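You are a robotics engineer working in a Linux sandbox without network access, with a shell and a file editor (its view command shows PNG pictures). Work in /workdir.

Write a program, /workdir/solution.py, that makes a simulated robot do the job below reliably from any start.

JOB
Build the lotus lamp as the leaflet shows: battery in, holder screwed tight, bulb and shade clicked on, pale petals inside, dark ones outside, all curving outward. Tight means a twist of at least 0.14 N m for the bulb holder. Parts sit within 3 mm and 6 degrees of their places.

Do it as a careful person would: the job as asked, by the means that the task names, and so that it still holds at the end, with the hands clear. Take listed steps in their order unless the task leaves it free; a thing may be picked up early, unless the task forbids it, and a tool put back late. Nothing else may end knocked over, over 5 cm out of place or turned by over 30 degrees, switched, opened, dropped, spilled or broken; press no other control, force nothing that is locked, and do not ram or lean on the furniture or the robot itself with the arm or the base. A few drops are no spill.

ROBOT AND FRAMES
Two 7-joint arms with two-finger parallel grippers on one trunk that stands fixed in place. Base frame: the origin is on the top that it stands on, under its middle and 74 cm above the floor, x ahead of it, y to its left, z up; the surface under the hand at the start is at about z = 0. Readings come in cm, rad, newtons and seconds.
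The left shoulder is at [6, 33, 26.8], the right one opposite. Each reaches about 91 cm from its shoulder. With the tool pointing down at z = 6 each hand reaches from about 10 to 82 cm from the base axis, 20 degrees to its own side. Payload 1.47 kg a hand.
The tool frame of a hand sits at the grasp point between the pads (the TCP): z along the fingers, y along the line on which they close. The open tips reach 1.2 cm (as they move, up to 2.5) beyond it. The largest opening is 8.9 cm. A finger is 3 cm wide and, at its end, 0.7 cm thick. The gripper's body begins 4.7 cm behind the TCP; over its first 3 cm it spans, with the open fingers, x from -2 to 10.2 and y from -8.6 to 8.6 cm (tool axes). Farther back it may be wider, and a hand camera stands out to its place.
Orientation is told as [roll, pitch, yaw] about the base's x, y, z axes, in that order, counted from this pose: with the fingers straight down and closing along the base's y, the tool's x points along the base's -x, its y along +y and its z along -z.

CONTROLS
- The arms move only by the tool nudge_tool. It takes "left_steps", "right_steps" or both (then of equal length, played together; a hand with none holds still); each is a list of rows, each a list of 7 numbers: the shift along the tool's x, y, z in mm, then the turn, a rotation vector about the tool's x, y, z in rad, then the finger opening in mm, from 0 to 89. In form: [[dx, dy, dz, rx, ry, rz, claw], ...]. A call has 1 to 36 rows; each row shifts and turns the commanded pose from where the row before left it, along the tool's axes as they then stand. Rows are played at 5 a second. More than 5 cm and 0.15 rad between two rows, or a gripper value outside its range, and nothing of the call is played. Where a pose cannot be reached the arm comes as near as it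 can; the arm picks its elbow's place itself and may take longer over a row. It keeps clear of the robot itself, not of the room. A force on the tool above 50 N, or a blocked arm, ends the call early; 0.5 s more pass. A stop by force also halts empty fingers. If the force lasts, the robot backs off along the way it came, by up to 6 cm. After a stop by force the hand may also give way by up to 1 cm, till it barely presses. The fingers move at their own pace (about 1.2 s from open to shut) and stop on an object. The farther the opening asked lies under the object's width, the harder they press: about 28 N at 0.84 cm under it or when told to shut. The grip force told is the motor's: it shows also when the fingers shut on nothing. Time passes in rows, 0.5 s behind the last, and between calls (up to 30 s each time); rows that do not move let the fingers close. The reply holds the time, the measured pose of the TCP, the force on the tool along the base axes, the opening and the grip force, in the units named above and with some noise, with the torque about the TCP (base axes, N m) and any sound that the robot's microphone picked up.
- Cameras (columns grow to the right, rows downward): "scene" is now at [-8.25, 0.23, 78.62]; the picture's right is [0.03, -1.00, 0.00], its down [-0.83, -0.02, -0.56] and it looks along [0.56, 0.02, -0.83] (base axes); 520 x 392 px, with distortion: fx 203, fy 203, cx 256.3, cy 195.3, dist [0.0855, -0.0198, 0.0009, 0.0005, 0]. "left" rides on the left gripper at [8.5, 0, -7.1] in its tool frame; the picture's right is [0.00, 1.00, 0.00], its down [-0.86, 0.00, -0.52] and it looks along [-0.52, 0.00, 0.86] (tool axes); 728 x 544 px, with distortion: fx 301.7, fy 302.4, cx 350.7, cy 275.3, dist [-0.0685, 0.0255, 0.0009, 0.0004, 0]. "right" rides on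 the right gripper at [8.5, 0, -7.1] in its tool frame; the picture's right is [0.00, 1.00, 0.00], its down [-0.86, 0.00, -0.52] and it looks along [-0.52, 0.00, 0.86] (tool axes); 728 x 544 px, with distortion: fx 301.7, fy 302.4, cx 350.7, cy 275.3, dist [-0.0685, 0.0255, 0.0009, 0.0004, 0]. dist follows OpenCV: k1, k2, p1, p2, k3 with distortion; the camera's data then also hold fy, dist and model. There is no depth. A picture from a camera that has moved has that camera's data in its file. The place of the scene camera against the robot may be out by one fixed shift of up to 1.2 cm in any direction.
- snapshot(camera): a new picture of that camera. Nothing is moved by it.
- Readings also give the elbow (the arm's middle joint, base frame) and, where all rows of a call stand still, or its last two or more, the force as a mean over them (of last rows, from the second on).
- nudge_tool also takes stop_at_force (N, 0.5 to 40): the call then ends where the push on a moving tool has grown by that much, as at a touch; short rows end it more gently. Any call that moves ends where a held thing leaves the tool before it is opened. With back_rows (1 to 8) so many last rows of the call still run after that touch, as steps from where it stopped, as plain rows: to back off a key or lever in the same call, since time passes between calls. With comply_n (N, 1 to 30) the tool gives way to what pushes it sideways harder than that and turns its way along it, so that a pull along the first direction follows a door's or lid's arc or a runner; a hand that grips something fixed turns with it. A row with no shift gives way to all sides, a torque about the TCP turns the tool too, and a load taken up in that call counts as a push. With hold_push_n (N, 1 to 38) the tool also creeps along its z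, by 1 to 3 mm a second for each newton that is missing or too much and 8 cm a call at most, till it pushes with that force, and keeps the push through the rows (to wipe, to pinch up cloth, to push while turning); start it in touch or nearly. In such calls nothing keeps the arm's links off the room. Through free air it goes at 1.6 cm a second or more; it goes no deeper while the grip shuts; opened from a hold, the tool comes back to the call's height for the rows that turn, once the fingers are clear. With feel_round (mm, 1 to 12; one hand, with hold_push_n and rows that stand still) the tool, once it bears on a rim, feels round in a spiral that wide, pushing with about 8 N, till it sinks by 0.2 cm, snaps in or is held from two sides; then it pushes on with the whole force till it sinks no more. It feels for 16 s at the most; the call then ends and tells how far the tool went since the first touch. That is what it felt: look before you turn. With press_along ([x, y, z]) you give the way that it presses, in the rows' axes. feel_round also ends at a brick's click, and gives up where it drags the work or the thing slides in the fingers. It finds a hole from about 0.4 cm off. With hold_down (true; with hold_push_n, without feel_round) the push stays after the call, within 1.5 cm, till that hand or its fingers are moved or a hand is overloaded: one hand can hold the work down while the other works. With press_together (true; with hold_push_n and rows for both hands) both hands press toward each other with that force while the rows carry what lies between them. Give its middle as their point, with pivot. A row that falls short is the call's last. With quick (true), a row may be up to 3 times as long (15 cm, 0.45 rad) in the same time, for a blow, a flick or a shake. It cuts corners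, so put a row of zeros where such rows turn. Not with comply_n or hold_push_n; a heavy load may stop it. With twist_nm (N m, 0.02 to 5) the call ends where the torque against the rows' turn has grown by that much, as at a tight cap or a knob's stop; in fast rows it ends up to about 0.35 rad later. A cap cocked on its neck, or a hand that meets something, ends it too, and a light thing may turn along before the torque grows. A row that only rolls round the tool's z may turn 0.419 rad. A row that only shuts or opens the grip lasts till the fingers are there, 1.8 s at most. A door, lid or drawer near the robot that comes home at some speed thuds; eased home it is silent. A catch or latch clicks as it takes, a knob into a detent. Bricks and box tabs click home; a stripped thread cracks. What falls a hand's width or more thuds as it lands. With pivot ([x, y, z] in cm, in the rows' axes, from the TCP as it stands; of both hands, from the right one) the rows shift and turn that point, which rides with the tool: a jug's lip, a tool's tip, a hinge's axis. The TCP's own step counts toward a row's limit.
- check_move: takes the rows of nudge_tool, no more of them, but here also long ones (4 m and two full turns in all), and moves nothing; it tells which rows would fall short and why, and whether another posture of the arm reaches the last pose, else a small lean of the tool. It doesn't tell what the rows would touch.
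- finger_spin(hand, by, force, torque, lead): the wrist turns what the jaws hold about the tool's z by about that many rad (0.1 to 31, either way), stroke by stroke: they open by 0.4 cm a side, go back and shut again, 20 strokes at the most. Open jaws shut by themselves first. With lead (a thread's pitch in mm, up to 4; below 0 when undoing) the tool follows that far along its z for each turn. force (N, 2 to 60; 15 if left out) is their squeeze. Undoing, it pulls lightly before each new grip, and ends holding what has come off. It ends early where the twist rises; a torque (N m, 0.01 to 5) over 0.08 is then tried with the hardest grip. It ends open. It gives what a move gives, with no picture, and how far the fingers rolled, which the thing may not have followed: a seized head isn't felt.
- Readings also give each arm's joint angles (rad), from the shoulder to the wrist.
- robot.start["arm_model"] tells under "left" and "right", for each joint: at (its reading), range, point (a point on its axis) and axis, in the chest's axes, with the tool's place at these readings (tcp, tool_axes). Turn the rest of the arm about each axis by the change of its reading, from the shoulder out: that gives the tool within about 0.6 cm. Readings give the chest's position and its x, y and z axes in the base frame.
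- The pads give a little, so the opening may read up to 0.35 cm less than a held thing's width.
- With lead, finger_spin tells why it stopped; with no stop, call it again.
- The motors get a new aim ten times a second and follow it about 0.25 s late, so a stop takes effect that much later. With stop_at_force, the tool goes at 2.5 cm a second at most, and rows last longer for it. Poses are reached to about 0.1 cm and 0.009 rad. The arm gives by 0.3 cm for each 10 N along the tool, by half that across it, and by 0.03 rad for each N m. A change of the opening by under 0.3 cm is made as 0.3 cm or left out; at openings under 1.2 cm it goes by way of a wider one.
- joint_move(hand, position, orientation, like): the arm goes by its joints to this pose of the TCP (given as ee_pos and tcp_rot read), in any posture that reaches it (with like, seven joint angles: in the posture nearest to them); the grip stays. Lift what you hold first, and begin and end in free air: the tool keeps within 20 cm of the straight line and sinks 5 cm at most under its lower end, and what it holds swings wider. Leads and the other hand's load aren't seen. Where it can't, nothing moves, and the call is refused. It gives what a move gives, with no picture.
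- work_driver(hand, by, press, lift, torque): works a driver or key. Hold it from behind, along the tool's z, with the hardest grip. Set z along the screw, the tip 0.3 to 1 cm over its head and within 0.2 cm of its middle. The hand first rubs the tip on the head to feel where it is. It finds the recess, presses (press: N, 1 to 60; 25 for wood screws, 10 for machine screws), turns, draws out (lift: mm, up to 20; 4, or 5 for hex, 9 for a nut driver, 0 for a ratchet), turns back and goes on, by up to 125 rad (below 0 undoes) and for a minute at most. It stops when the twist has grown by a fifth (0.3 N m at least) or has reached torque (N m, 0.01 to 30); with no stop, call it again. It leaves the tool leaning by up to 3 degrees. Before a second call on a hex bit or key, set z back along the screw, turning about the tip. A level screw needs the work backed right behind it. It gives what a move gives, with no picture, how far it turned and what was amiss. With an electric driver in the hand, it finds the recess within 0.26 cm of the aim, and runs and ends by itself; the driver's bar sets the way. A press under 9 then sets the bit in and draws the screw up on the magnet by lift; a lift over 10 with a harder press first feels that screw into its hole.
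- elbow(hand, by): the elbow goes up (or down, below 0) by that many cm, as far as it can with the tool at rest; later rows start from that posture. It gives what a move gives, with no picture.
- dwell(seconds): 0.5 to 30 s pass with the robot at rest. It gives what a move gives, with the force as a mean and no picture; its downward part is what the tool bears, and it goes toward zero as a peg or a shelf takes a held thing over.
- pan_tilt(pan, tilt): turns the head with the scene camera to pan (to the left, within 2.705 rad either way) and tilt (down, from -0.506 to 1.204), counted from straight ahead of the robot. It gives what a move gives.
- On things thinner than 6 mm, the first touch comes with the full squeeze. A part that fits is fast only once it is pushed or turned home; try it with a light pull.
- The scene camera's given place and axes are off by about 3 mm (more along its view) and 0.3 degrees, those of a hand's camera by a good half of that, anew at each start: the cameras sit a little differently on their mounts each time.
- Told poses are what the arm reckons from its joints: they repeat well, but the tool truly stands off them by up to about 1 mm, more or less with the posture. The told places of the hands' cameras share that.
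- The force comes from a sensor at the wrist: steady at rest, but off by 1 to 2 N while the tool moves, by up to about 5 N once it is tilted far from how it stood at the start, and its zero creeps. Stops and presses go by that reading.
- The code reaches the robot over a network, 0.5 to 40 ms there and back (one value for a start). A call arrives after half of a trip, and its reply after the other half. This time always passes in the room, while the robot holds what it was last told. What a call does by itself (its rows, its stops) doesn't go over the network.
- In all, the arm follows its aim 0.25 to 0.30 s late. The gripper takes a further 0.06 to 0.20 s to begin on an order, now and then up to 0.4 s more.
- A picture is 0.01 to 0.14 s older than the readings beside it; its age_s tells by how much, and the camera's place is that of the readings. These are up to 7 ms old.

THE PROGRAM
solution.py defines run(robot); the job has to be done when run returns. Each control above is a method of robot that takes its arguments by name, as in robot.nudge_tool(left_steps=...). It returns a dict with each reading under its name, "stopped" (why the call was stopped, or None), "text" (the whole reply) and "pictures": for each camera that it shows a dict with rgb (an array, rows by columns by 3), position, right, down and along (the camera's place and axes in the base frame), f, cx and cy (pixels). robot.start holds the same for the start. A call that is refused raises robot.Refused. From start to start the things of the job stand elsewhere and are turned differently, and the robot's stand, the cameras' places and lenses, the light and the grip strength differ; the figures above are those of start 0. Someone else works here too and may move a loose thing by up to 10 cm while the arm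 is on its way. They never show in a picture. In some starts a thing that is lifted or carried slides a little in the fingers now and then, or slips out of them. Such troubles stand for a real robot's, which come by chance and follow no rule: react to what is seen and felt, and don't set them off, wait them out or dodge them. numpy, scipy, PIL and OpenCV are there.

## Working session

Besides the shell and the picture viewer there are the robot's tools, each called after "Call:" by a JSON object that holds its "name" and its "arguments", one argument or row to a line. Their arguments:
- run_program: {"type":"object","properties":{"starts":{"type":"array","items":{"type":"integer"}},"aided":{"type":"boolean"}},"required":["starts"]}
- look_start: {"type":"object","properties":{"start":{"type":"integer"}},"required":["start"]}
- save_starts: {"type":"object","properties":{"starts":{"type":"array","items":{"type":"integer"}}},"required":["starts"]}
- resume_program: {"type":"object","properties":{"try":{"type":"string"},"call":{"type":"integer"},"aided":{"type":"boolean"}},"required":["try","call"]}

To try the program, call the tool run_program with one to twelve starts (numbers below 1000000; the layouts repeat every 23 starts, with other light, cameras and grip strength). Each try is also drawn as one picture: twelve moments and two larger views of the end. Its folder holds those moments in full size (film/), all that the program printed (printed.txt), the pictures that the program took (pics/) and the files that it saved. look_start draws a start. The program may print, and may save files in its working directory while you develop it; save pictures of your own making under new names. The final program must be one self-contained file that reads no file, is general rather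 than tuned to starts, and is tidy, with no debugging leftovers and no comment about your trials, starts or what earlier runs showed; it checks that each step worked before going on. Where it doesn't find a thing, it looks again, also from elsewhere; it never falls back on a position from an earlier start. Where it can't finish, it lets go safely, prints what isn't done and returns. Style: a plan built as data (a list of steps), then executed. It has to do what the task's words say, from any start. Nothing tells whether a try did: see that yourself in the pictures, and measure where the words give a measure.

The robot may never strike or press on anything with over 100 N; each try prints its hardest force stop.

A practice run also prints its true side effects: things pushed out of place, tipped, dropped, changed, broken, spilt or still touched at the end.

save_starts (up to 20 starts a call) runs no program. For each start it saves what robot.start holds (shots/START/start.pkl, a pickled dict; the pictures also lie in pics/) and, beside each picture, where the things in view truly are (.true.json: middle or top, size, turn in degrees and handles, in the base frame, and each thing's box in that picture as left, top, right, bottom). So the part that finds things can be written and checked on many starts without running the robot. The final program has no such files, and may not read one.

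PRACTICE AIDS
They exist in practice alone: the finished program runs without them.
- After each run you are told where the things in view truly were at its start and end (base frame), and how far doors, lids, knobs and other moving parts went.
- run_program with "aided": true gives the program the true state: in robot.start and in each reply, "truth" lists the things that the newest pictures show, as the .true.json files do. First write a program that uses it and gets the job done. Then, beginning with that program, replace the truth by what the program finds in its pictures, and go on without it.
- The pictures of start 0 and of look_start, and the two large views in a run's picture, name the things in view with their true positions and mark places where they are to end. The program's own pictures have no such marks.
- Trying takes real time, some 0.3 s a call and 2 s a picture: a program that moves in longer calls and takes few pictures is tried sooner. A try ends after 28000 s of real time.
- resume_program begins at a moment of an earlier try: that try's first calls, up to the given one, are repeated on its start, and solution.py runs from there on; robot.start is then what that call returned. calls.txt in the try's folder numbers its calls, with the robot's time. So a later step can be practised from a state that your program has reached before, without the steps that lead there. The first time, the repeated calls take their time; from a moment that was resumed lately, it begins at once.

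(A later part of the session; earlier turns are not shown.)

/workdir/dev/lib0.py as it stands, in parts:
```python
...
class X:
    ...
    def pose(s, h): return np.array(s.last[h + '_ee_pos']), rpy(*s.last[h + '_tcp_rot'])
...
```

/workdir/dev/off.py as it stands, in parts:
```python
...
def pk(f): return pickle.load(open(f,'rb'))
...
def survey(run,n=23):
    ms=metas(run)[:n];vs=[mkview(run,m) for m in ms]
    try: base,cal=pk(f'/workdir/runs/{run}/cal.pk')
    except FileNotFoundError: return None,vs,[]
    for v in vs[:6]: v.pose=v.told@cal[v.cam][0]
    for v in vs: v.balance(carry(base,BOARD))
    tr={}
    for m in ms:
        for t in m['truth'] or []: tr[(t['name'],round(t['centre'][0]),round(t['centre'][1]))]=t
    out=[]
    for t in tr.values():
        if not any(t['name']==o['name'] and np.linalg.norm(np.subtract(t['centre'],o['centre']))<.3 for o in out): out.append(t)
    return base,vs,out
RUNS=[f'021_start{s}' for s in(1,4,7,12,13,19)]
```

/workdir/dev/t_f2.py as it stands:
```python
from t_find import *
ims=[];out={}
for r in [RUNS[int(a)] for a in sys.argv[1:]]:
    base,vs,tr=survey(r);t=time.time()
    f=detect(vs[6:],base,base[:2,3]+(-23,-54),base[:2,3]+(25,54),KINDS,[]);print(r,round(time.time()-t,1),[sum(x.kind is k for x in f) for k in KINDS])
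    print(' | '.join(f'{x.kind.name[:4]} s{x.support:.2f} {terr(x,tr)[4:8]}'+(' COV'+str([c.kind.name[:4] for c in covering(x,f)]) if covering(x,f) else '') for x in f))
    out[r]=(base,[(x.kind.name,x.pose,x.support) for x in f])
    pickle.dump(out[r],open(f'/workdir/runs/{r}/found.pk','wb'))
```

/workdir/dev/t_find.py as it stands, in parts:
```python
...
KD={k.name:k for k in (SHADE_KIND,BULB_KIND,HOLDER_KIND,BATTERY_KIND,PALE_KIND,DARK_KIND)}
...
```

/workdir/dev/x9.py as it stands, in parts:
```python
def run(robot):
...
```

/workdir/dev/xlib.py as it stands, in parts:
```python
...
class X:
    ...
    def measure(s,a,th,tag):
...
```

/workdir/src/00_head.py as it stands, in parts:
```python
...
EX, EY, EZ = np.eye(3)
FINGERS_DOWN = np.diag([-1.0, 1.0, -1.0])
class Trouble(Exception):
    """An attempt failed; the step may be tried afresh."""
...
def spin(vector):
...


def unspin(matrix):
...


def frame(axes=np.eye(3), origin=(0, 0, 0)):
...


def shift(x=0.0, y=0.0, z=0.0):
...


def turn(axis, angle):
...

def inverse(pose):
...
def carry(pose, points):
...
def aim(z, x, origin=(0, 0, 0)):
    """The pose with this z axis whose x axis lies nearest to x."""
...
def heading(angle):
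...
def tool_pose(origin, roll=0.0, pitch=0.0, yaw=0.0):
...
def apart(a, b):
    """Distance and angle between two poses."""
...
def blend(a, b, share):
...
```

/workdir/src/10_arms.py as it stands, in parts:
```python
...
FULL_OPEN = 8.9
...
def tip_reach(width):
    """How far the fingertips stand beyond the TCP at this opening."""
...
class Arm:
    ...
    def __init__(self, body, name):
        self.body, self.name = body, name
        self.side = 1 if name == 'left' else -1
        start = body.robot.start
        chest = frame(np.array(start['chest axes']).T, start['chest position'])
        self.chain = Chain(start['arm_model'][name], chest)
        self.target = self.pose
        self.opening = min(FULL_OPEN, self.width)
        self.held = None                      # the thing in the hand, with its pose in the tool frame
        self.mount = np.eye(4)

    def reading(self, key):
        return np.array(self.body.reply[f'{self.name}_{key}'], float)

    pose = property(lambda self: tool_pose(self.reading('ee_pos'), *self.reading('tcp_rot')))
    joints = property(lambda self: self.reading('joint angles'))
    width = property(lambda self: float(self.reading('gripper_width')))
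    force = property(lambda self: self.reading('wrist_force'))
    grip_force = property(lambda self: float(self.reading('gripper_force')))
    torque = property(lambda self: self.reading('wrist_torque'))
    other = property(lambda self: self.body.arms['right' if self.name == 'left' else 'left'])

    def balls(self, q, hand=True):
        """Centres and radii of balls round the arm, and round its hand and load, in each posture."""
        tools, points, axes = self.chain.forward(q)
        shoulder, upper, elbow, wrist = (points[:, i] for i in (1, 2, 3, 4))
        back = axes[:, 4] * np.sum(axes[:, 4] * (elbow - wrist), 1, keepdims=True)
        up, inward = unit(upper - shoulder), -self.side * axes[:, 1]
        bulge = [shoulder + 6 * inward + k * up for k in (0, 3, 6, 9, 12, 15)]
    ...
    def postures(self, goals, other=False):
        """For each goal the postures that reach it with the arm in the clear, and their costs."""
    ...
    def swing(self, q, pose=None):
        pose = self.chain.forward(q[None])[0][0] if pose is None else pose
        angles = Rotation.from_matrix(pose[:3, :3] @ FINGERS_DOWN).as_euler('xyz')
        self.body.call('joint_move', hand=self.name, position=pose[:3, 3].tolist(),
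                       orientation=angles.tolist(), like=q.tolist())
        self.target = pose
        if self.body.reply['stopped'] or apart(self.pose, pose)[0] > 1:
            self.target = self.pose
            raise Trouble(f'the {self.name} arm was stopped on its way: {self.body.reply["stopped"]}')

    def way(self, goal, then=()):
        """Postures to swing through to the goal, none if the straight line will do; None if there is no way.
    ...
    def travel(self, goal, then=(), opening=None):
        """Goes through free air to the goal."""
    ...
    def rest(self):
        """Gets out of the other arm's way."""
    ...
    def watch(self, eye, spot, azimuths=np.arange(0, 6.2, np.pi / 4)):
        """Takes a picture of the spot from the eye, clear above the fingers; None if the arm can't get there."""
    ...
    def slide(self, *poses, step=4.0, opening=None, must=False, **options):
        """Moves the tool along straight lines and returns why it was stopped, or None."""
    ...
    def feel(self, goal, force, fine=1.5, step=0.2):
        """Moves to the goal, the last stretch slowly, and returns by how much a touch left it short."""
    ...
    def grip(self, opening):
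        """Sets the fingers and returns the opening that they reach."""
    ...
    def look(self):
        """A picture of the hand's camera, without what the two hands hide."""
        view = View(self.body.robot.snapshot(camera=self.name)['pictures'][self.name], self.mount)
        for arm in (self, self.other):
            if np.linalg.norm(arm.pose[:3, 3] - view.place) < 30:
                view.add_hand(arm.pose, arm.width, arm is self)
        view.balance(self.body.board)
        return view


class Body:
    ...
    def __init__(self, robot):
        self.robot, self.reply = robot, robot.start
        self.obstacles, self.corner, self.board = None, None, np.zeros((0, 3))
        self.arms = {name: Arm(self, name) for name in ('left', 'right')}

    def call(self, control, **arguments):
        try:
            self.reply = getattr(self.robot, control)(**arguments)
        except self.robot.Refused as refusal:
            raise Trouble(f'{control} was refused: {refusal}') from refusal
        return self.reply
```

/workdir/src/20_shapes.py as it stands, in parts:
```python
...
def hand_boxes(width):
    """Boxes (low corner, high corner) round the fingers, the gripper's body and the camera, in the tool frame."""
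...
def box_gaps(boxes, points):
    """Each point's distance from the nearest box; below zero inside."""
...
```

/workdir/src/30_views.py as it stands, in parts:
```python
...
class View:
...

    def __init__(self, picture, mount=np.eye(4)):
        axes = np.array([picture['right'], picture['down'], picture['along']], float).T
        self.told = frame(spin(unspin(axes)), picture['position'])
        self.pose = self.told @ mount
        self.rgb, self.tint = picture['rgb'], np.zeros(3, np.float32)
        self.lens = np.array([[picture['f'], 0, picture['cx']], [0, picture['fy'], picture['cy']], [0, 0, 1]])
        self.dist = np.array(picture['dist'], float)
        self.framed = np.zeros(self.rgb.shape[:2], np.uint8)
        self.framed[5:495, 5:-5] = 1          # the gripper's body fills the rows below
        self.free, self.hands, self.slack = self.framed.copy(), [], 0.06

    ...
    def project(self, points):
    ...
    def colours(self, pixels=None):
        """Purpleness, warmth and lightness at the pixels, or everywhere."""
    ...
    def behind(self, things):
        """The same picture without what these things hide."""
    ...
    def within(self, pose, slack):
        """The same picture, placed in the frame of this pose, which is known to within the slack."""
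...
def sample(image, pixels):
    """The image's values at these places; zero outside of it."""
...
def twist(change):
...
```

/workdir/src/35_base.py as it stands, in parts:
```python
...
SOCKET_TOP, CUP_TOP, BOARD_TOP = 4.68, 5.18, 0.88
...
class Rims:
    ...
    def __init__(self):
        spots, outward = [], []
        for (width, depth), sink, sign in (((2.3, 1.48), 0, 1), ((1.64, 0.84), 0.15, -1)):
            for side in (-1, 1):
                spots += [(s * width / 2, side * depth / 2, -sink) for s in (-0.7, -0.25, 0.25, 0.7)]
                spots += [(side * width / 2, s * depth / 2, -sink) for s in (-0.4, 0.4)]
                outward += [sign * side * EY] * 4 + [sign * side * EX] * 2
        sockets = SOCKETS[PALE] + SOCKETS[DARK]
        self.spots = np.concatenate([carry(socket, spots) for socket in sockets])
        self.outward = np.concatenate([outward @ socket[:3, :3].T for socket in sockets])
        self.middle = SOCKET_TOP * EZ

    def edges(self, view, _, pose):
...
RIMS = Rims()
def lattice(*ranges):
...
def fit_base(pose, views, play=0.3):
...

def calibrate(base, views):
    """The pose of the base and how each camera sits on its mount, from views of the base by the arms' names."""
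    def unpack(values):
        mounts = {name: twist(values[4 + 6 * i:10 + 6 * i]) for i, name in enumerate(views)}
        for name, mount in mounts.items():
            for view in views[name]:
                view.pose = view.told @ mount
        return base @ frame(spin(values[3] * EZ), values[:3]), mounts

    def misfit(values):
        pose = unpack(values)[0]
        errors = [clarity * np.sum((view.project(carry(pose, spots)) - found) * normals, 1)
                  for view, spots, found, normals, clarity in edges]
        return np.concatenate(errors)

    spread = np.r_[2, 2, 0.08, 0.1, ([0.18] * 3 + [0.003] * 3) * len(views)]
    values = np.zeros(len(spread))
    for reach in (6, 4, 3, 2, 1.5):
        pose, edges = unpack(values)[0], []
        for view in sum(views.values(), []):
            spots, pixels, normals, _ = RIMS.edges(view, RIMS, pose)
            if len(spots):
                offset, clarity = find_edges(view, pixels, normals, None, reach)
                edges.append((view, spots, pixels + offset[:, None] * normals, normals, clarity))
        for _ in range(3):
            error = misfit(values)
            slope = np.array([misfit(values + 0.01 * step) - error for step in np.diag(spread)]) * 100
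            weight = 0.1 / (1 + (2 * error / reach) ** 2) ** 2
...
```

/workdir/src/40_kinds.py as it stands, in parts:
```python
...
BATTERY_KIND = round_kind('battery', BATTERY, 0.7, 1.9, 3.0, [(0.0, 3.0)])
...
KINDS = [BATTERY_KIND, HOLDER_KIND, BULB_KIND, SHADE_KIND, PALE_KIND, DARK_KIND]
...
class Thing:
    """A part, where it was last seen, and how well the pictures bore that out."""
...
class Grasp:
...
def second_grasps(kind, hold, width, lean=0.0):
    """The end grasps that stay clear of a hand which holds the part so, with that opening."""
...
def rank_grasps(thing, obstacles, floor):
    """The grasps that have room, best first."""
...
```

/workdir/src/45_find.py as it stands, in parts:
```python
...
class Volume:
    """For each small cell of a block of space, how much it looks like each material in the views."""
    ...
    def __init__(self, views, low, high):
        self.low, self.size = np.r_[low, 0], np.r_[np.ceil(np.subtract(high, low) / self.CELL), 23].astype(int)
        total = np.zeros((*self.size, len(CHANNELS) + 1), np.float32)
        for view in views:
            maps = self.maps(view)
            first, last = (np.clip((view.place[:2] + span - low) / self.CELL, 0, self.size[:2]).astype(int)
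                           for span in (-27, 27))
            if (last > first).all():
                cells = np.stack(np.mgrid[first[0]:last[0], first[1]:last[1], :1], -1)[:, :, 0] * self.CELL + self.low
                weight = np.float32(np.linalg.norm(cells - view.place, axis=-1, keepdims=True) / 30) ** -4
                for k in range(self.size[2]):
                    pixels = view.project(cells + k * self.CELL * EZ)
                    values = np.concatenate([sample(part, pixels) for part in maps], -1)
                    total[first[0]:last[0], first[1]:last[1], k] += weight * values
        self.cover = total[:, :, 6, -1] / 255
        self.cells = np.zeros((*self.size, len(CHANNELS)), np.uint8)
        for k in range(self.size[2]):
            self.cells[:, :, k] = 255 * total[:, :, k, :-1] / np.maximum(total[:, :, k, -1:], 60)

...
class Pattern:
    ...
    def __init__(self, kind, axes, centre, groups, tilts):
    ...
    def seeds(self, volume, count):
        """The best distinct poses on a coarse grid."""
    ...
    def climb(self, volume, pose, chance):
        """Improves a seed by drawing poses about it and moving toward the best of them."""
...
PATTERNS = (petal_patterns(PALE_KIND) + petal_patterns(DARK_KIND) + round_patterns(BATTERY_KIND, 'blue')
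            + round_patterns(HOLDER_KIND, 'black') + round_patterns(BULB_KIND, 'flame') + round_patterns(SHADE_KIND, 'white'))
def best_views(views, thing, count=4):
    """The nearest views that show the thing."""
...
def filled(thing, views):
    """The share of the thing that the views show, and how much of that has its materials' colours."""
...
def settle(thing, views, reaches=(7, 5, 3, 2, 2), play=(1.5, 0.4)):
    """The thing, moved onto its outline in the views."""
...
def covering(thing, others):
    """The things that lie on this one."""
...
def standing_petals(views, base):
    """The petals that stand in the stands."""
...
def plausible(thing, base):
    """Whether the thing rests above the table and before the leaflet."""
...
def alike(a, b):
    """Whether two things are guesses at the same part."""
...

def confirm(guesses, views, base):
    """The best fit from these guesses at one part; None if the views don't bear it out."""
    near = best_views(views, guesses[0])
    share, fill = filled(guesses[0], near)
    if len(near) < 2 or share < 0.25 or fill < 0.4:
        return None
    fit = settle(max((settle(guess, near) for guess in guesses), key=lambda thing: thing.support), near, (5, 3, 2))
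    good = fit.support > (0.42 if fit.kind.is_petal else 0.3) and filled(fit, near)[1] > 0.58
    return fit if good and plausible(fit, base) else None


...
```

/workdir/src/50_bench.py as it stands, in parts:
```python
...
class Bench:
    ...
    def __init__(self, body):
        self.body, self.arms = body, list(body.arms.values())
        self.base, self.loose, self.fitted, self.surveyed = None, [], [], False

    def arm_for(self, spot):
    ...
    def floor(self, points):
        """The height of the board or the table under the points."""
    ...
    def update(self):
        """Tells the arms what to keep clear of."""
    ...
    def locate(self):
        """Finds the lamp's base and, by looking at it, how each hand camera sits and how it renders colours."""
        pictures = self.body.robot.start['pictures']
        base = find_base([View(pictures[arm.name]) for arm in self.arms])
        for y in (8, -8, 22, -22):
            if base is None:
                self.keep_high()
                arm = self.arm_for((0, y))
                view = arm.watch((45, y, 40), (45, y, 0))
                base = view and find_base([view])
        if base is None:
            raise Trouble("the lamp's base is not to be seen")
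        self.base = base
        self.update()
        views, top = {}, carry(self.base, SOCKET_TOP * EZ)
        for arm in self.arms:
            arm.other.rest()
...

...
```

View /workdir/v/a.png

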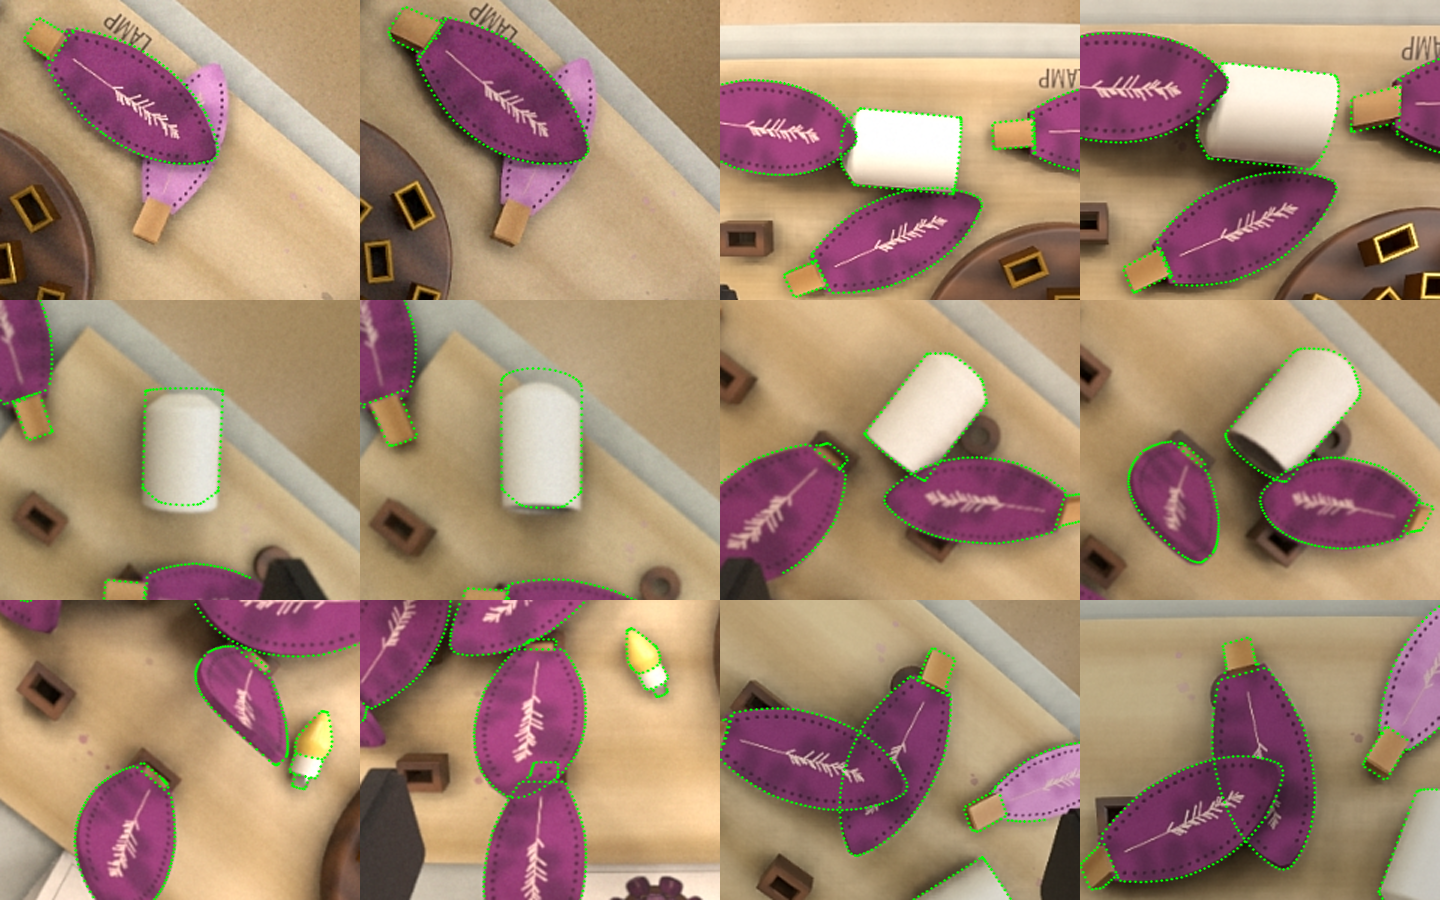

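```bash
cd /workdir/dev; cat > t_cal.py <<'E'
from t_find import *
for r in RUNS:
    base,vs,tr=survey(r);old=pk(f'/workdir/runs/{r}/cal.pk')[1]
    d={'left':vs[:3],'right':vs[3:6]}
    b,m=calibrate(base,d);print(r,base[:3,3],b[:3,3],unspin(b[:3,:3])[2].round(4))
    for n in m:
        print('  ',n,'old',old[n][0][:3,3],unspin(old[n][0][:3,:3])*57.3,'new',m[n][:3,3],unspin(m[n][:3,:3])*57.3,[(fit_base(b,[v])[0][:2,3]-b[:2,3],round(fit_base(b,[v])[1],2)) for v in d[n]])
    f=[Thing(KD[n],T,s) for n,T,s in pk(f'/workdir/runs/{r}/found.pk')[1]]
    E=np.array([np.r_[x.middle[1]>base[1,3],x.middle-t['centre']] for x in f for t in tr if np.linalg.norm(x.middle-t['centre'])<1])
    print('   err L',np.median(E[E[:,0]>0,1:],0),'R',np.median(E[E[:,0]==0,1:],0))
E
python3 t_cal.py; cat ../runs/021_start1/pics/*_left.json | head -50 | tr -d ' \n' | cut -c1-700
```

```text
021_start1 [44.18  2.08 -0.04] [44.18  2.08 -0.08] -0.0018
   left old [-0.07  0.1  -0.02] [-0.02 -0.02 -0.02] new [ 0.01 -0.09 -0.15] [ 0.03  0.01 -0.01] [(array([-0.08, -0.24]), 0.77), (array([-0.09,  0.01]), 0.77), (array([-0.35,  0.02]), 0.77)]
   right old [-0.11 -0.07 -0.2 ] [ 0.05 -0.04  0.  ] new [-0.11 -0.08 -0.17] [ 0.05 -0.04  0.  ] [(array([-0.  , -0.01]), 0.9), (array([ 0., -0.]), 0.9), (array([-0.  ,  0.01]), 0.91)]
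   err L [-0.26  0.19  0.02] R [0.18 0.06 0.09]
021_start4 [43.98  2.08 -0.02] [43.98  2.08 -0.04] -0.0015
   left old [ 0.    0.09 -0.09] [-0.01  0.02 -0.01] new [ 0.    0.08 -0.07] [-0.01  0.02 -0.01] [(array([ 0.03, -0.  ]), 0.91), (array([ 0.01, -0.02]), 0.89), (array([ 0.02, -0.03]), 0.91)]
   right old [-0.15 -0.   -0.  ] [-0.01 -0.06  0.  ] new [-0.15 -0.01  0.01] [-0.01 -0.06  0.  ] [(array([-0.02,  0.04]), 0.86), (array([-0.04,  0.02]), 0.87), (array([-0.06,  0.02]), 0.88)]
   err L [-0.01  0.09  0.1 ] R [-0.08  0.13  0.14]
021_start7 [43.99 -2.9  -0.06] [44.01 -2.89 -0.1 ] 0.002
   left old [-0.05  0.15  0.16] [-0.07 -0.01 -0.03] new [-0.06  0.12  0.19] [-0.06 -0.01 -0.03] [(array([0.05, 0.06]), 0.84), (array([ 0.04, -0.01]), 0.86), (array([ 0.14, -0.05]), 0.83)]
   right old [ 0.02  0.06 -0.38] [ 0.   -0.01  0.03] new [ 0.02  0.04 -0.35] [ 0.   -0.    0.02] [(array([-0.06,  0.01]), 0.89), (array([-0.04, -0.  ]), 0.89), (array([-0.06, -0.04]), 0.9)]
   err L [-0.04  0.08  0.08] R [0.03 0.05 0.06]
021_start12 [44.05  2.   -0.05] [44.05  2.   -0.08] -0.0022
   left old [-0.07  0.13  0.02] [-0.05 -0.02  0.01] new [-0.07  0.12  0.05] [-0.04 -0.02  0.01] [(array([ 0.04, -0.07]), 0.71), (array([-0.01, -0.06]), 0.73), (array([-0.04, -0.1 ]), 0.71)]
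   right old [-0.13  0.11 -0.17] [-0.01 -0.03 -0.02] new [-0.13  0.1  -0.14] [-0.   -0.03 -0.02] [(array([0.  , 0.01]), 0.91), (array([0.  , 0.01]), 0.9), (array([-0.01,  0.02]), 0.9)]
   err L [ 0.04 -0.02 -0.01] R [-0.02  0.03  0.06]
021_start13 [43.99  2.11 -0.  ] [43.99  2.11 -0.01] -0.0005
   left old [0.06 0.14 0.19] [-0.04  0.02  0.01] new [0.06 0.14 0.19] [-0.04  0.02  0.01] [(array([-0.02,  0.  ]), 0.91), (array([0.02, 0.03]), 0.9), (array([0.01, 0.01]), 0.92)]
   right old [ 0.01  0.03 -0.13] [-0.    0.02 -0.  ] new [ 0.01  0.03 -0.12] [-0.    0.02 -0.  ] [(array([-0.03, -0.08]), 0.81), (array([-0.02, -0.02]), 0.82), (array([ 0.01, -0.04]), 0.82)]
   err L [-0.03  0.07  0.15] R [-0.05  0.11  0.11]
021_start19 [43.92 -3.04 -0.05] [43.93 -3.03 -0.09] -0.0021
   left old [ 0.02  0.2  -0.12] [-0.05 -0.01  0.06] new [ 0.02  0.18 -0.09] [-0.04 -0.02  0.07] [(array([0.01, 0.07]), 0.91), (array([0.01, 0.02]), 0.91), (array([0.05, 0.01]), 0.92)]
   right old [ 0.03 -0.06 -0.11] [ 0.02  0.03 -0.06] new [ 0.03 -0.07 -0.08] [ 0.02  0.03 -0.06] [(array([-0.05, -0.  ]), 0.91), (array([ 0.  , -0.02]), 0.9), (array([-0.02, -0.09]), 0.91)]
   err L [-0.05  0.01 -0.05] R [-0.13 -0.04  0.12]
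{"position":[26.17,18.1,41.02],"right":[0.0004,1.0,0.0004],"down":[0.8573,-0.0005,0.5149],"along":[0.5149,0.0001,-0.8573],"f":301.7,"cx":350.7,"cy":275.3,"fy":302.4,"dist":[-0.0685,0.0255,0.0009,0.0004,0],"model":"radial","age_s":0.027}{"position":[44.47,-2.77,24.73],"right":[-0.9996,-0.0288,0.0007],"down":[-0.0258,0.9032,0.4284],"along":[-0.013,0.4282,-0.9036],"f":301.7,"cx":350.7,"cy":275.3,"fy":302.4,"dist":[-0.0685,0.0255,0.0009,0.0004,0],"model":"radial","age_s":0.018}{"position":[49.42,2.09,24.61],"right":[-0.0007,-1.0,-0.0018],"down":[-0.9005,-0.0001,0.4348],"along":[-0.4348,0.0019,-0.9005],"f":301.7,"cx":350.7,"cy":275.3,"fy":302.4,"dist":[-0.0685,0.0255,0.0009,0.0004,0],"model":"rad
```

```bash
cd /workdir && python3 - <<'E'
p='src/35_base.py';s=open(p).read()
a=s.index("def calibrate");b=s.index("    def misfit")
s=s[:a]+'''def calibrate(base, views):
    """The pose of the base and how the camera sits on its mount, from one camera's views of the base."""
    def unpack(values):
        mount = twist(values[4:])
        for view in views:
            view.pose = view.told @ mount
        return base @ frame(spin(values[3] * EZ), values[:3]), mount

'''+s[b:]
s=s.replace("spread = np.r_[2, 2, 0.08, 0.1, ([0.18] * 3 + [0.003] * 3) * len(views)]","spread = np.array([2, 2, 0.03, 0.1] + [0.18] * 3 + [0.003] * 3)")
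s=s.replace("for view in sum(views.values(), []):","for view in views:")
open(p,'w').write(s)

p='src/10_arms.py';s=open(p).read()
s=s.replace('''        self.target = self.pose
        self.opening = min(FULL_OPEN, self.width)
        self.held = None                      # the thing in the hand, with its pose in the tool frame
        self.mount = np.eye(4)
''','''        self.offset, self.mount = np.zeros(3), np.eye(4)      # by how much the told tool and camera are off
        self.target = self.pose
        self.opening = min(FULL_OPEN, self.width)
        self.held, self.grasp = None, None                    # the part's pose is given in the tool frame
''')
s=s.replace("tool_pose(self.reading('ee_pos'), *self.reading('tcp_rot'))","tool_pose(self.reading('ee_pos') + self.offset, *self.reading('tcp_rot'))")
s=s.replace("position=pose[:3, 3].tolist()","position=(pose[:3, 3] - self.offset).tolist()")
s=s.replace("['pictures'][self.name], self.mount)","['pictures'][self.name], self.offset, self.mount)")
s=s.replace("    torque = property(lambda self: self.reading('wrist_torque'))\n","    holds = property(lambda self: self.width > self.opening + 0.12 and self.grip_force > 2.5)\n")
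s=s.replace('''        self.robot, self.reply = robot, robot.start
''','''        self.robot, self.reply, self.snaps = robot, robot.start, 0
''')
s=s.replace('''from refusal
        return self.reply
''','''from refusal
        self.snaps += 'snap' in str(self.reply.get('heard'))
        return self.reply
''')
open(p,'w').write(s)
p='src/30_views.py';s=open(p).read()
s=s.replace("def __init__(self, picture, mount=np.eye(4)):","def __init__(self, picture, offset=np.zeros(3), mount=np.eye(4)):")
s=s.replace("frame(spin(unspin(axes)), picture['position'])","frame(spin(unspin(axes)), picture['position'] + offset)")
open(p,'w').write(s)

p='src/45_find.py';s=open(p).read()
a=s.index("def confirm")
s=s[:a]+'''def end_for_end(thing):
    centre = shift(*thing.kind.shape.middle)
    return Thing(thing.kind, thing.pose @ centre @ turn(EX, np.pi) @ inverse(centre), thing.support)


def strongest(things):
    return max(things, key=lambda thing: thing.support)


def confirm(guesses, views, base):
    """The best fit from these guesses at one part; None if the views don't bear it out."""
    near = best_views(views, guesses[0])
    share, fill = filled(guesses[0], near)
    if len(near) < 2 or share < 0.25 or fill < 0.4:
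        return None
    fits = [settle(guess, near) for guess in guesses]
    if not guesses[0].kind.is_petal:
        lying = [fit for fit in fits if abs(fit.pose[2, 2]) < 0.5]
        fits += [settle(end_for_end(fit), near, (12, 8, 5, 3, 2, 2)) for fit in lying]
    fit = settle(strongest(fits), near, (5, 3, 2))
    good = fit.support > (0.42 if fit.kind.is_petal else 0.3) and filled(fit, near)[1] > 0.58
    if fit.kind is BATTERY_KIND and fit.pose[2, 2] < -0.9:
        fit = end_for_end(fit)
    return fit if good and plausible(fit, base) else None


def guess(kind, volume, least):
    """Poses in which the volume looks like a part of this kind, best first."""
    chance = np.random.default_rng(0)
    guesses = [pattern.climb(volume, seed, chance) for pattern in PATTERNS if pattern.kind is kind
               for seed in pattern.seeds(volume, 12 if kind.is_petal else 5)]
    return sorted((thing for thing in guesses if thing.support > least), key=lambda thing: -thing.support)


def detect(views, base, corners, wanted, fitted, known):
    """The loose parts that the views show between two corners, up to the number wanted of each kind.

    The known parts are tried as guesses too. Petals that others cover are found in a second round.
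    """
    views = [view.behind(fitted) for view in views]
    found = standing_petals(views, base)
    views = [view.behind(found) for view in views]
    for least in (0.9, 0.3):
        kinds = [kind for kind in KINDS[::-1] if sum(thing.kind is kind for thing in found) < wanted[kind]]
        volume = kinds and Volume(views, *corners)
        for kind in kinds:
            guesses = guess(kind, volume, least if kind.is_petal else 0.3) + [thing for thing in known if thing.kind is kind]
            guesses, fits = [thing for thing in guesses if plausible(thing, base)], []
            while guesses:
                rivals = [thing for thing in guesses if alike(thing, guesses[0])]
                guesses = [thing for thing in guesses if thing not in rivals]
                fit = confirm([thing for i, thing in enumerate(rivals) if i < 3 or thing in known], views, base)
                if fit and kind.is_petal:
                    views = [view.behind([fit]) for view in views]
                fits += [fit] if fit else []
            found += fits if kind.is_petal or not fits else [strongest(fits)]
    return found


'''
open(p,'w').write(s)
E
cd dev; python3 - <<'E'
s=open('off.py').read()
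s=s.replace("""    for v in vs[:6]: v.pose=v.told@cal[v.cam][0]
""","""    if run.startswith('021'):
        try: base,cal=pk(f'/workdir/runs/{run}/cal2.pk')
        except FileNotFoundError:
            base[2,3]=0;c={h:calibrate(base,[v for v in vs[:6] if v.cam==h]) for h in('left','right')};base=blend(c['left'][0],c['right'][0],.5)
            cal={h:(m,(base-b)[:3,3]) for h,(b,m) in c.items()};pickle.dump((base,cal),open(f'/workdir/runs/{run}/cal2.pk','wb'));print(cal['left'][1],base[:3,3])
        for v in vs: v.pose=shift(*cal[v.cam][1])@v.told@cal[v.cam][0]
""")
open('off.py','w').write(s)
s=open('t_f2.py').read()
s=s.replace("base[:2,3]+(-23,-54),base[:2,3]+(25,54),KINDS,[])","(base[:2,3]+(-23,-54),base[:2,3]+(25,54)),{k:k.count for k in KINDS},[],[])")
open('t_f2.py','w').write(s)
E
python3 t_f2.py 0 1 2 & python3 t_f2.py 3 4 5; wait
```

```text
[0.12 0.06 0.  ] [44.06  2.02 -0.01]
021_start1 21.0 [1, 1, 1, 1, 8, 8]
dark s0.65 0.12 | dark s0.80 0.13 | dark s0.80 0.19 | dark s0.75  | dark s0.80 0.21 | dark s0.78 0.20 | dark s0.65 0.43 | dark s0.68 0.40 COV['dark'] | pale s0.87 0.22 | pale s0.92 0.13 | pale s0.89 0.18 | pale s0.88 0.18 | pale s0.84 0.16 | pale s0.84 0.08 | pale s0.87 0.20 | pale s0.89 0.06 | shad s0.71  COV['dark'] | bulb s0.61  | hold s0.68  | batt s0.52 0.12
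[-0.03  0.02  0.  ] [43.97  2.08 -0.  ]
021_start4 21.3 [1, 1, 1, 1, 8, 8]
dark s0.69 0.22 | dark s0.82 0.19 | dark s0.84  | dark s0.79 0.18 | dark s0.78 0.23 | dark s0.85 0.19 | dark s0.70 0.12 | dark s0.55 0.37 COV['dark'] | pale s0.82 0.27 COV['pale'] | pale s0.88 0.22 | pale s0.85 0.21 | pale s0.82 0.13 | pale s0.86 0.22 | pale s0.76 0.28 | pale s0.84 0.12 | pale s0.88 0.22 COV['pale', 'pale'] | shad s0.72  | bulb s0.74  | hold s0.57  | batt s0.65 0.13
[-0.08 -0.01 -0.01] [44.03 -2.89 -0.01]
021_start7 19.9 [1, 1, 1, 1, 8, 8]
dark s0.71 0.23 | dark s0.68 0.23 COV['dark'] | dark s0.62 0.22 | dark s0.83 0.33 | dark s0.78  | dark s0.77 0.23 | dark s0.77 0.22 | dark s0.88 0.19 COV['dark'] | pale s0.84 0.13 | pale s0.80 0.22 | pale s0.88 0.12 | pale s0.80 0.38 | pale s0.86 0.15 | pale s0.84 0.16 | pale s0.85 0.18 | pale s0.87 0.15 | shad s0.52  | bulb s0.76  | hold s0.59  | batt s0.52 0.18
[-0.    0.05 -0.  ] [44.06  1.96 -0.01]
021_start12 19.4 [1, 1, 1, 1, 8, 8]
dark s0.64 0.21 | dark s0.82  | dark s0.81 0.18 | dark s0.75 0.13 | dark s0.79 0.04 | dark s0.79 0.13 | dark s0.64 0.15 | dark s0.73 0.13 COV['dark'] | pale s0.87 0.17 | pale s0.89 0.12 | pale s0.88 0.14 | pale s0.81 0.15 | pale s0.77 0.32 | pale s0.87 0.12 | pale s0.80 0.09 COV['pale'] | pale s0.87 0.10 | shad s0.48  | bulb s0.68  | hold s0.61  | batt s0.55 0.05
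[-0.   -0.04 -0.  ] [43.99  2.09 -0.  ]
021_start13 20.2 [1, 1, 1, 1, 8, 8]
dark s0.70 0.21 | dark s0.61 0.19 | dark s0.81  | dark s0.82 0.17 | dark s0.80 0.20 | dark s0.72 0.16 | dark s0.72 0.11 COV['dark'] | dark s0.80 0.19 | pale s0.87 0.19 | pale s0.90 0.09 | pale s0.87 0.22 | pale s0.85 0.20 | pale s0.83 0.30 | pale s0.83 0.27 | pale s0.81 0.25 | pale s0.77 0.15 COV['pale'] | shad s0.50  | bulb s0.67  | hold s0.61  | batt s0.44 0.16
[-0.04 -0.04  0.  ] [43.92 -3.04 -0.  ]
021_start19 25.3 [1, 1, 1, 1, 8, 8]
dark s0.85 0.16 | dark s0.81 0.04 | dark s0.83 0.08 | dark s0.81 0.14 | dark s0.77 0.16 COV['shad'] | dark s0.86 0.12 | dark s0.83  | dark s0.83 0.10 | pale s0.88 0.20 | pale s0.81 0.21 | pale s0.90 0.30 | pale s0.87 0.26 | pale s0.89 0.27 | pale s0.75 0.25 COV['pale'] | pale s0.84 0.23 COV['pale'] | shad s0.55  COV['dark'] | bulb s0.78  | hold s0.62  | batt s0.45 0.21 | pale s0.81 0.14 COV['dark']
```

```bash
cd /workdir
python3 - <<'E'
p='src/35_base.py';s=open(p).read()
s=s.replace("(((2.3, 1.48), 0, 1), ((1.64, 0.84), 0.15, -1))","(((2.3, 1.48), 0.1, 1), ((1.64, 0.84), 0.25, -1))")
open(p,'w').write(s)
p='src/50_bench.py';s=open(p).read()
s=s.replace('''        self.base, self.loose, self.fitted, self.surveyed = None, [], [], False
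''','''        self.base, self.loose, self.fitted = None, [], []
        self.surveyed, self.fresh = False, False      # fresh: nothing was touched since the last stock was taken
''')
a=s.index("        views, top = {}");
s=s[:a]+'''        bases, top = [], carry(self.base, SOCKET_TOP * EZ)
        for arm in self.arms:
            arm.other.rest()
            views = [arm.watch(top + 20 * EZ - 5 * heading(angle), top, [angle + np.pi / 2])
                     for angle in arm.side * np.array([1.6, np.pi, -1.6])]
            base, arm.mount = calibrate(self.base, [view for view in views if view])
            bases.append(base)
        self.base = blend(*bases, 0.5)
        for arm, base in zip(self.arms, bases):
            arm.offset = (self.base - base)[:3, 3]
            arm.target = shift(*arm.offset) @ arm.target

    def follow_base(self, view):
        """Corrects the base's place, since the board creeps when a part is pressed home."""
        view = view.behind(self.fitted)
        if len(RIMS.edges(view, RIMS, self.base)[0]) > 40:
            base, support = fit_base(self.base, [view], 0.2)
            if support > 0.45:
                for thing in self.fitted:
                    thing.pose = base @ inverse(self.base) @ thing.pose
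                self.base = base

    def take_stock(self, views, centre, span, margin):
        """Notes the loose parts that the views show within the span about the centre.

        Those that were known near the rim of that field, or outside of it, are kept.
        """
        def inside(thing):
            return (np.abs(thing.middle[:2] - centre) < np.subtract(span, margin)).all()

        kept = [thing for thing in self.loose if not inside(thing)]
        placed = kept + self.fitted + [arm.held for arm in self.arms if arm.held]
        wanted = {kind: kind.count - sum(thing.kind is kind for thing in placed) for kind in KINDS}
        found = detect([view for view in views if view], self.base, (centre - span, centre + span), wanted, self.fitted,
                       [thing for thing in self.loose if inside(thing)])
        self.loose = found + [thing for thing in kept if not any(alike(thing, other) for other in found)]
        self.fresh = self.surveyed = True
        self.update()

    def survey(self, height=30, aside=0):
        """Looks over the whole board and its surroundings, from above."""
        views = []
        for arm in self.arms[::-1]:
            arm.other.rest()
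            rows = ((-7, (9, 25, 39)), (3, (33, 17, 0)), (13, (9, 25, 39)))
            for x, y in [(x, y + aside) for x, columns in rows for y in columns if y or arm.side < 0]:
                eye, spot = carry(self.base, [(x, arm.side * y, height), (1.3 * x - 1, arm.side * y, 0)])
                views.append(arm.watch(eye, spot, (-2.2, -np.pi / 2, -0.9)))
        self.take_stock(views, self.base[:2, 3] + (-1, 0), np.array([26, 55 + aside]), 0)

    def search(self, spot):
        """Looks afresh at the surroundings of the spot."""
        arm = self.arm_for(spot)
        arm = arm.other if arm.held else arm
        arm.other.rest()
        middle = np.r_[np.clip(spot[:2] - self.base[:2, 3], (-8, -42), (12, 42)) + self.base[:2, 3], 0]
        views = [arm.watch(middle + (x, y, 31), (spot[0] + x / 2, spot[1] + y / 2, 0))
                 for x, y in ((-5, -7), (5, -7), (5, 7), (-5, 7))]
        self.take_stock(views, spot[:2], np.array([19, 19]), 8)

    def before(self, view, thing):
        """The view without the tall parts that stand before the thing."""
        top, distance = thing.points[:, 2].max(), np.linalg.norm(thing.middle - view.place)
        return view.behind([other for other in self.loose + self.fitted if other is not thing
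                            and other.points[:, 2].max() > top + 1
                            and np.linalg.norm(other.points - view.place, axis=1).min() < distance - 1])

    def surprising(self, view, spot):
        """Whether the view shows a petal near the spot that isn't known to be there."""
        ground = spot + lattice((-7, 7, 29), (-7, 7, 29), (0, 0, 1))
        x, y, _ = carry(inverse(self.base), ground).T
        pixels = view.project(ground)
        purple = (view.colours(pixels)[:, 0] > 0.35) & (sample(view.behind(self.loose + self.fitted).free, pixels) > 0)
        purple &= (np.abs(y) < 51) & ((x > -16) | (np.abs(y) > 27))
        return ndimage.binary_erosion(purple.reshape(29, 29), np.ones((3, 3))).sum() > 3
'''
open(p,'w').write(s)
E
cat > src/60_hands.py <<'E'
# ---------------------------------------------------------------------------- getting a part in hand

def in_hand(arm, view):
    """The view in the frame of the arm's tool."""
    return view.within(arm.pose, 0.04 if view.hands[0][1] is not None and view.owner is arm else 0.12)


class Fetcher:
    """Gets parts off the table and into the grasp that they are fitted with."""

    def __init__(self, bench):
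        self.bench, self.failures = bench, []

    def fetch(self, kind):
        """Returns the arm that holds a part of this kind by its end."""
        arm = next((arm for arm in self.bench.arms if arm.held), None)
        if arm and arm.held.kind is not kind:
            self.put_down(arm)
            arm = None
        arm = arm or self.pick_one(kind)
        return arm if arm.grasp.by_end else self.hand_over(arm)

    def pick_one(self, kind):
        """Picks up the handiest part of the kind; what is in the way of them all is first set aside."""
        for _ in range(4):
            things = [thing for thing in self.bench.loose if thing.kind is kind]
            if not things:
                raise Missing(f'no {kind.name} is to be seen')
            choice = self.choose([thing for thing in things if not covering(thing, self.bench.loose)], True)
            if choice:
                return self.pick(*choice)
            covers = [cover for thing in things for cover in covering(thing, self.bench.loose)]
            covers += [upper for cover in covers for upper in covering(cover, self.bench.loose)]
            neighbours = [other for other in self.bench.loose for thing in things
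                          if other is not thing and cKDTree(thing.points).query(other.points)[0].min() < 2.5]
            for group in (covers, neighbours, things):
                choice = choice or self.choose([thing for thing in group if not covering(thing, self.bench.loose)], False)
            choice = choice or self.choose(covers, False)
            if not choice:
                break
            self.put_down(self.pick(*choice))
        raise Missing(f'no {kind.name} can be grasped')

    def choose(self, things, to_fit):
        """The best arm, thing and grasp; None if there is none."""
        options = []
        for thing in dict.fromkeys(things):
            grasps = rank_grasps(thing, self.bench.solids(thing), self.bench.floor)
            grasps = (grasp for grasp in grasps if grasp.by_end or not to_fit
                      or second_grasps(thing.kind, inverse(grasp.pose) @ thing.pose, grasp.width))
            options += [(thing, grasp) for grasp in itertools.islice(grasps, 80 // len(things) + 8)]
        scored = []
        for arm in self.bench.arms if options else ():
            q, cost = arm.postures([grasp.pose for _, grasp in options])
            for (thing, grasp), strain in zip(options, cost.min(1)):
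                failed = sum(apart(grasp.pose, pose)[0] < 1.5 for pose in self.failures)
                scored.append((0.4 * strain + 0.6 * failed - grasp.merit, arm, thing, grasp))
        scored = sorted((entry for entry in scored if np.isfinite(entry[0])), key=lambda entry: entry[0])
        for _, arm, thing, grasp in scored[:6] + scored[6:60:6]:
            arm.other.rest()
            if arm.way(self.hover(grasp), [grasp.pose]) is not None:
                return arm, thing, grasp
        return None

    def hover(self, grasp):
        """The pose behind the grasp in which the open hand is clear of everything."""
        solids = self.bench.solids()
        solids = solids[(solids[:, 2] > 5) & (np.linalg.norm(solids - grasp.pose[:3, 3], axis=1) < 35)]
        poses = [grasp.pose @ shift(z=-back) for back in (11, 14, 17)]
        return next((pose for pose in poses
                     if box_gaps(hand_boxes(FULL_OPEN), carry(inverse(pose), solids)).min(initial=9) > 1.5), poses[-1])

    def pick(self, arm, thing, grasp):
        """Takes the thing, looking at it twice on the way down, and lifts it."""
        bench, hold, views = self.bench, inverse(grasp.pose) @ thing.pose, []
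        arm.travel(self.hover(grasp), [grasp.pose], FULL_OPEN)
        for reaches in ((12, 8, 5, 3, 2, 2), (7, 5, 3, 2, 2)):
            if views:
                arm.grip(grasp.opening)
                self.approach(arm, thing.pose @ inverse(hold) @ shift(z=-4.5), thing)
            view = arm.look()
            views.append(bench.before(view, thing))
            seen = settle(thing, views, reaches, (0.4, 0.1))
            if seen.support < 0.3 or filled(seen, views[-1:])[1] < 0.5 or np.linalg.norm(seen.middle - thing.middle) > 1.3:
                self.failures.append(grasp.pose)
                raise Changed(f'the {thing.kind.name} is not where it was', thing.middle)
            thing.pose = seen.pose
            if len(views) == 1 and not bench.fresh and bench.surprising(view, thing.middle):
                raise Changed(f'something has come to lie near the {thing.kind.name}', thing.middle)
        goal = thing.pose @ inverse(hold)
        tips = carry(goal, lattice((-1.4, 1.4, 2), (-grasp.opening / 2 - 0.7, grasp.opening / 2 + 0.7, 4),
                                   (tip_reach(grasp.width), 0, 1)))
        goal = shift(z=max(0, 0.1 + (bench.floor(tips) - tips[:, 2]).max())) @ goal
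        bench.fresh = False
        arm.slide(goal @ shift(z=-3.5), must=True)
        short = arm.feel(goal, 4)
        if short > 0.7 or not self.squeeze(arm, thing.kind, grasp.width):
            self.failures.append(grasp.pose)
            raise Changed(f'the {thing.kind.name} was missed', thing.middle)
        hold = inverse(arm.pose) @ thing.pose if short else hold
        bench.loose.remove(thing)
        bench.update()
        arm.held, arm.grasp = Thing(thing.kind, hold), grasp
        lifted = shift(z=3.5 if grasp.by_end else 2) @ arm.target
        arm.slide(lifted, step=0.7)
        arm.slide(lifted @ shift(z=-8))
        arm.check()
        return arm

    @staticmethod
    def approach(arm, goal, thing):
        if arm.slide(goal):
            raise Changed(f'something is in the way to the {thing.kind.name}', thing.middle)

    @staticmethod
    def squeeze(arm, kind, width):
        """Shuts the fingers on a part of this width, no harder than it bears; whether they hold it."""
        arm.grip(max(width - kind.squeeze, 0.15))
        if arm.grip_force < 6 and width > 1:
            arm.grip(arm.opening - 0.31)
        return arm.holds and -0.55 < arm.width - width < 0.45

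    def hand_over(self, giver):
        """Passes the part to the other hand, which takes it by its end."""
        taker, kind = giver.other, giver.held.kind
        ends = second_grasps(kind, giver.grasp.hold, giver.grasp.width)
        giver.measure([giver.look()], True)
        meeting, ends = self.meeting(giver, ends)
        taker.rest()
        giver.travel(meeting)
        giver.check()
        goals = [giver.pose @ giver.held.pose @ end for end in ends]
        best = next((i for i, goal in enumerate(goals) if taker.way(goal @ shift(z=-7), [goal]) is not None), None)
        if best is None:
            raise Trouble(f'the {taker.name} hand finds no way to the {kind.name}')
        taker.travel(goals[best] @ shift(z=-7), [goals[best]], kind.width + 1.6)
        giver.check()
        giver.measure([giver.look(), taker.look()], True)
        part = giver.pose @ giver.held.pose
        goal = part @ ends[best]
        taker.slide(goal @ shift(z=-4.3), must=True)
        if taker.feel(goal, 4, 0.6) > 1.0 or not self.squeeze(taker, kind, kind.width):
            raise Trouble(f'the {taker.name} hand missed the {kind.name}')
        giver.grip(giver.grasp.width + 1.5)
        taker.held, taker.grasp = Thing(kind, inverse(taker.pose) @ part), Grasp(goal, inverse(ends[best]), kind.width, by_end=True)
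        giver.held = None
        giver.slide(giver.target @ shift(z=-3))
        giver.slide(giver.target @ shift(z=-5), opening=FULL_OPEN)
        taker.check()
        taker.measure([giver.look(), taker.look()])
        giver.rest()
        return taker

    def meeting(self, giver, ends):
        """Where the giver holds out the part, and the other hand's end grasps there, the handiest first."""
        hold, kind = giver.held.pose, giver.held.kind
        tips = hold @ kind.tips
        offer = inverse(aim(-tips[:3, 2], EZ, tips[:3, 3]))
        options = list(itertools.product((17, 12), (0.55, 0.8), (0, 0.6, -0.6)))
        poses = [aim((0, -giver.side * np.cos(rise), np.sin(rise)), -EZ, carry(self.bench.base, (0, giver.side * y, 22)))
                 @ turn(EZ, roll) @ offer for y, rise, roll in options]
        costs = giver.other.postures([pose @ hold @ end for pose in poses for end in ends])[1].min(1).reshape(len(poses), -1)
        costs += [0 if kind.is_petal else 8 * abs((hold @ end)[1, 1]) for end in ends]
        best = giver.choose(poses, costs.min(1) + [abs(roll) - 0.1 * y for y, _, roll in options], 8)
        if best is None:
            raise Trouble(f'the hands find no place to pass the {kind.name}')
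        return poses[best], [ends[i] for i in np.argsort(costs[best])[:4]]

    def put_down(self, arm):
        """Lays the part on a free spot of the board."""
        bench, thing = self.bench, arm.held
        level = frame(arm.grasp.pose[:3, :3])
        if arm.grasp.by_end:
            level = frame(FINGERS_DOWN) @ turn(EX, 0.8 * np.sign(thing.pose[1, 1]) * thing.kind.is_petal)
        fingers = lattice((-1.5, 1.5, 3), (-arm.width / 2 - 2, arm.width / 2 + 2, 9), (tip_reach(arm.width), 0, 1))
        solids = bench.solids()
        taken = cKDTree(solids[:, :2])
        spots = carry(bench.base, lattice((-10, 16, 14), (-40, 40, 41), (BOARD_TOP, 0, 1)))
        goals, costs = [], []
        for yaw in np.arange(0, 6.2, np.pi / 6):
            pose = turn(EZ, yaw) @ level
            points = carry(pose, np.r_[thing.points[::4], fingers])
            origin = np.r_[carry(pose, thing.middle)[:2], points[:, 2].min()]
            placed = spots[:, None] + points - origin
            room = taken.query(placed[..., :2], distance_upper_bound=3)[0].min(1).clip(max=3)
            room -= 3 * (bench.floor(placed.reshape(-1, 3)).reshape(len(spots), -1).min(1) < BOARD_TOP)
            cost = 0.03 * np.linalg.norm(spots - arm.pose[:3, 3], axis=1) - 3 * room
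            for i in np.argsort(cost)[:2]:
                goals.append(shift(*spots[i] - origin) @ pose)
                costs.append(cost[i])
        arm.other.rest()
        best = arm.choose([shift(z=12) @ goal for goal in goals], np.array(costs), 8)
        if best is None:
            raise Trouble(f'there is no place to put the {thing.kind.name} down')
        arm.travel(shift(z=12) @ goals[best], [goals[best]])
        arm.slide(shift(z=4) @ goals[best])
        arm.feel(goals[best], 3)
        spot = arm.let_go()
        arm.slide(arm.target @ shift(z=-6), shift(z=6) @ arm.target @ shift(z=-6))
        bench.search(spot.middle)


E
```

```text
(no output)
```

```bash
cd /workdir && grep -E "finge" runs/01[23]_start0/log.txt | cut -c1-520; grep -hE "RES (tip|touch|shade press)" runs/01[5-7]_start0/log.txt | cut -c1-170 | head -14
```

```text
runs/012_start0/log.txt:#58 t116.4 finge R [43.96, -3.04, 8.35] [0.015, 0.005, 0.934] F[0.1, -0.1, 0.4] w7.1 g0.1 {'by': 9.0, 'force': 25, 'torque': 0.2, 'lead': 2.0} fingers rolled: 9.006 | strokes: 4
runs/012_start0/log.txt:#59 t158.1 finge R [43.97, -2.98, 8.02] [0.0, -0.004, 1.353] F[-0.3, 0.2, -0.1] w7.1 g0.1 {'by': 9.0, 'force': 25, 'torque': 0.2, 'lead': 2.0} fingers rolled: 9.006 | strokes: 4
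runs/012_start0/log.txt:#60 t182.1 finge R [43.98, -3.01, 7.97] [-0.004, 0.002, -1.48] F[-0.2, 0.2, -0.2] w7.1 g0.0 {'by': 9.0, 'force': 25, 'torque': 0.2, 'lead': 2.0} fingers rolled: 0.524 | strokes: 2 | stopped: the twist at the wrist rose to the torque asked for
RES shade press 8 [44.05 -2.88 13.35] [-3.7 -2.2  7.7] 
RES shade press 14 [44.1  -2.89 13.34] [-4.6 -2.8 13.7] 
RES shade press 20 [44.12 -2.86 13.22] [-7.7 -5.3 20.2] 
RES shade press 26 [44.19 -2.83 13.04] [-7.6 -6.5 25.2] 
RES touch [44.02 -2.92 14.25] 11.824136013499785
RES tip press 10 [44.26 -2.84 14.19] [-0.3  0.  10.4] [-0.02 -0.02  0.  ] 0.0 22.5 None ['stopped', 'text', 'clock', 'chest position', 'chest axes', 'head pan, tilt', 'pi
RES tip press 16 [44.21 -2.82 14.11] [-3.1 -1.3 16.2] [-0.08  0.05 -0.01] 0.0 22.1 snap ['stopped', 'text', 'clock', 'chest position', 'chest axes', 'head pan, tilt', 'he
```

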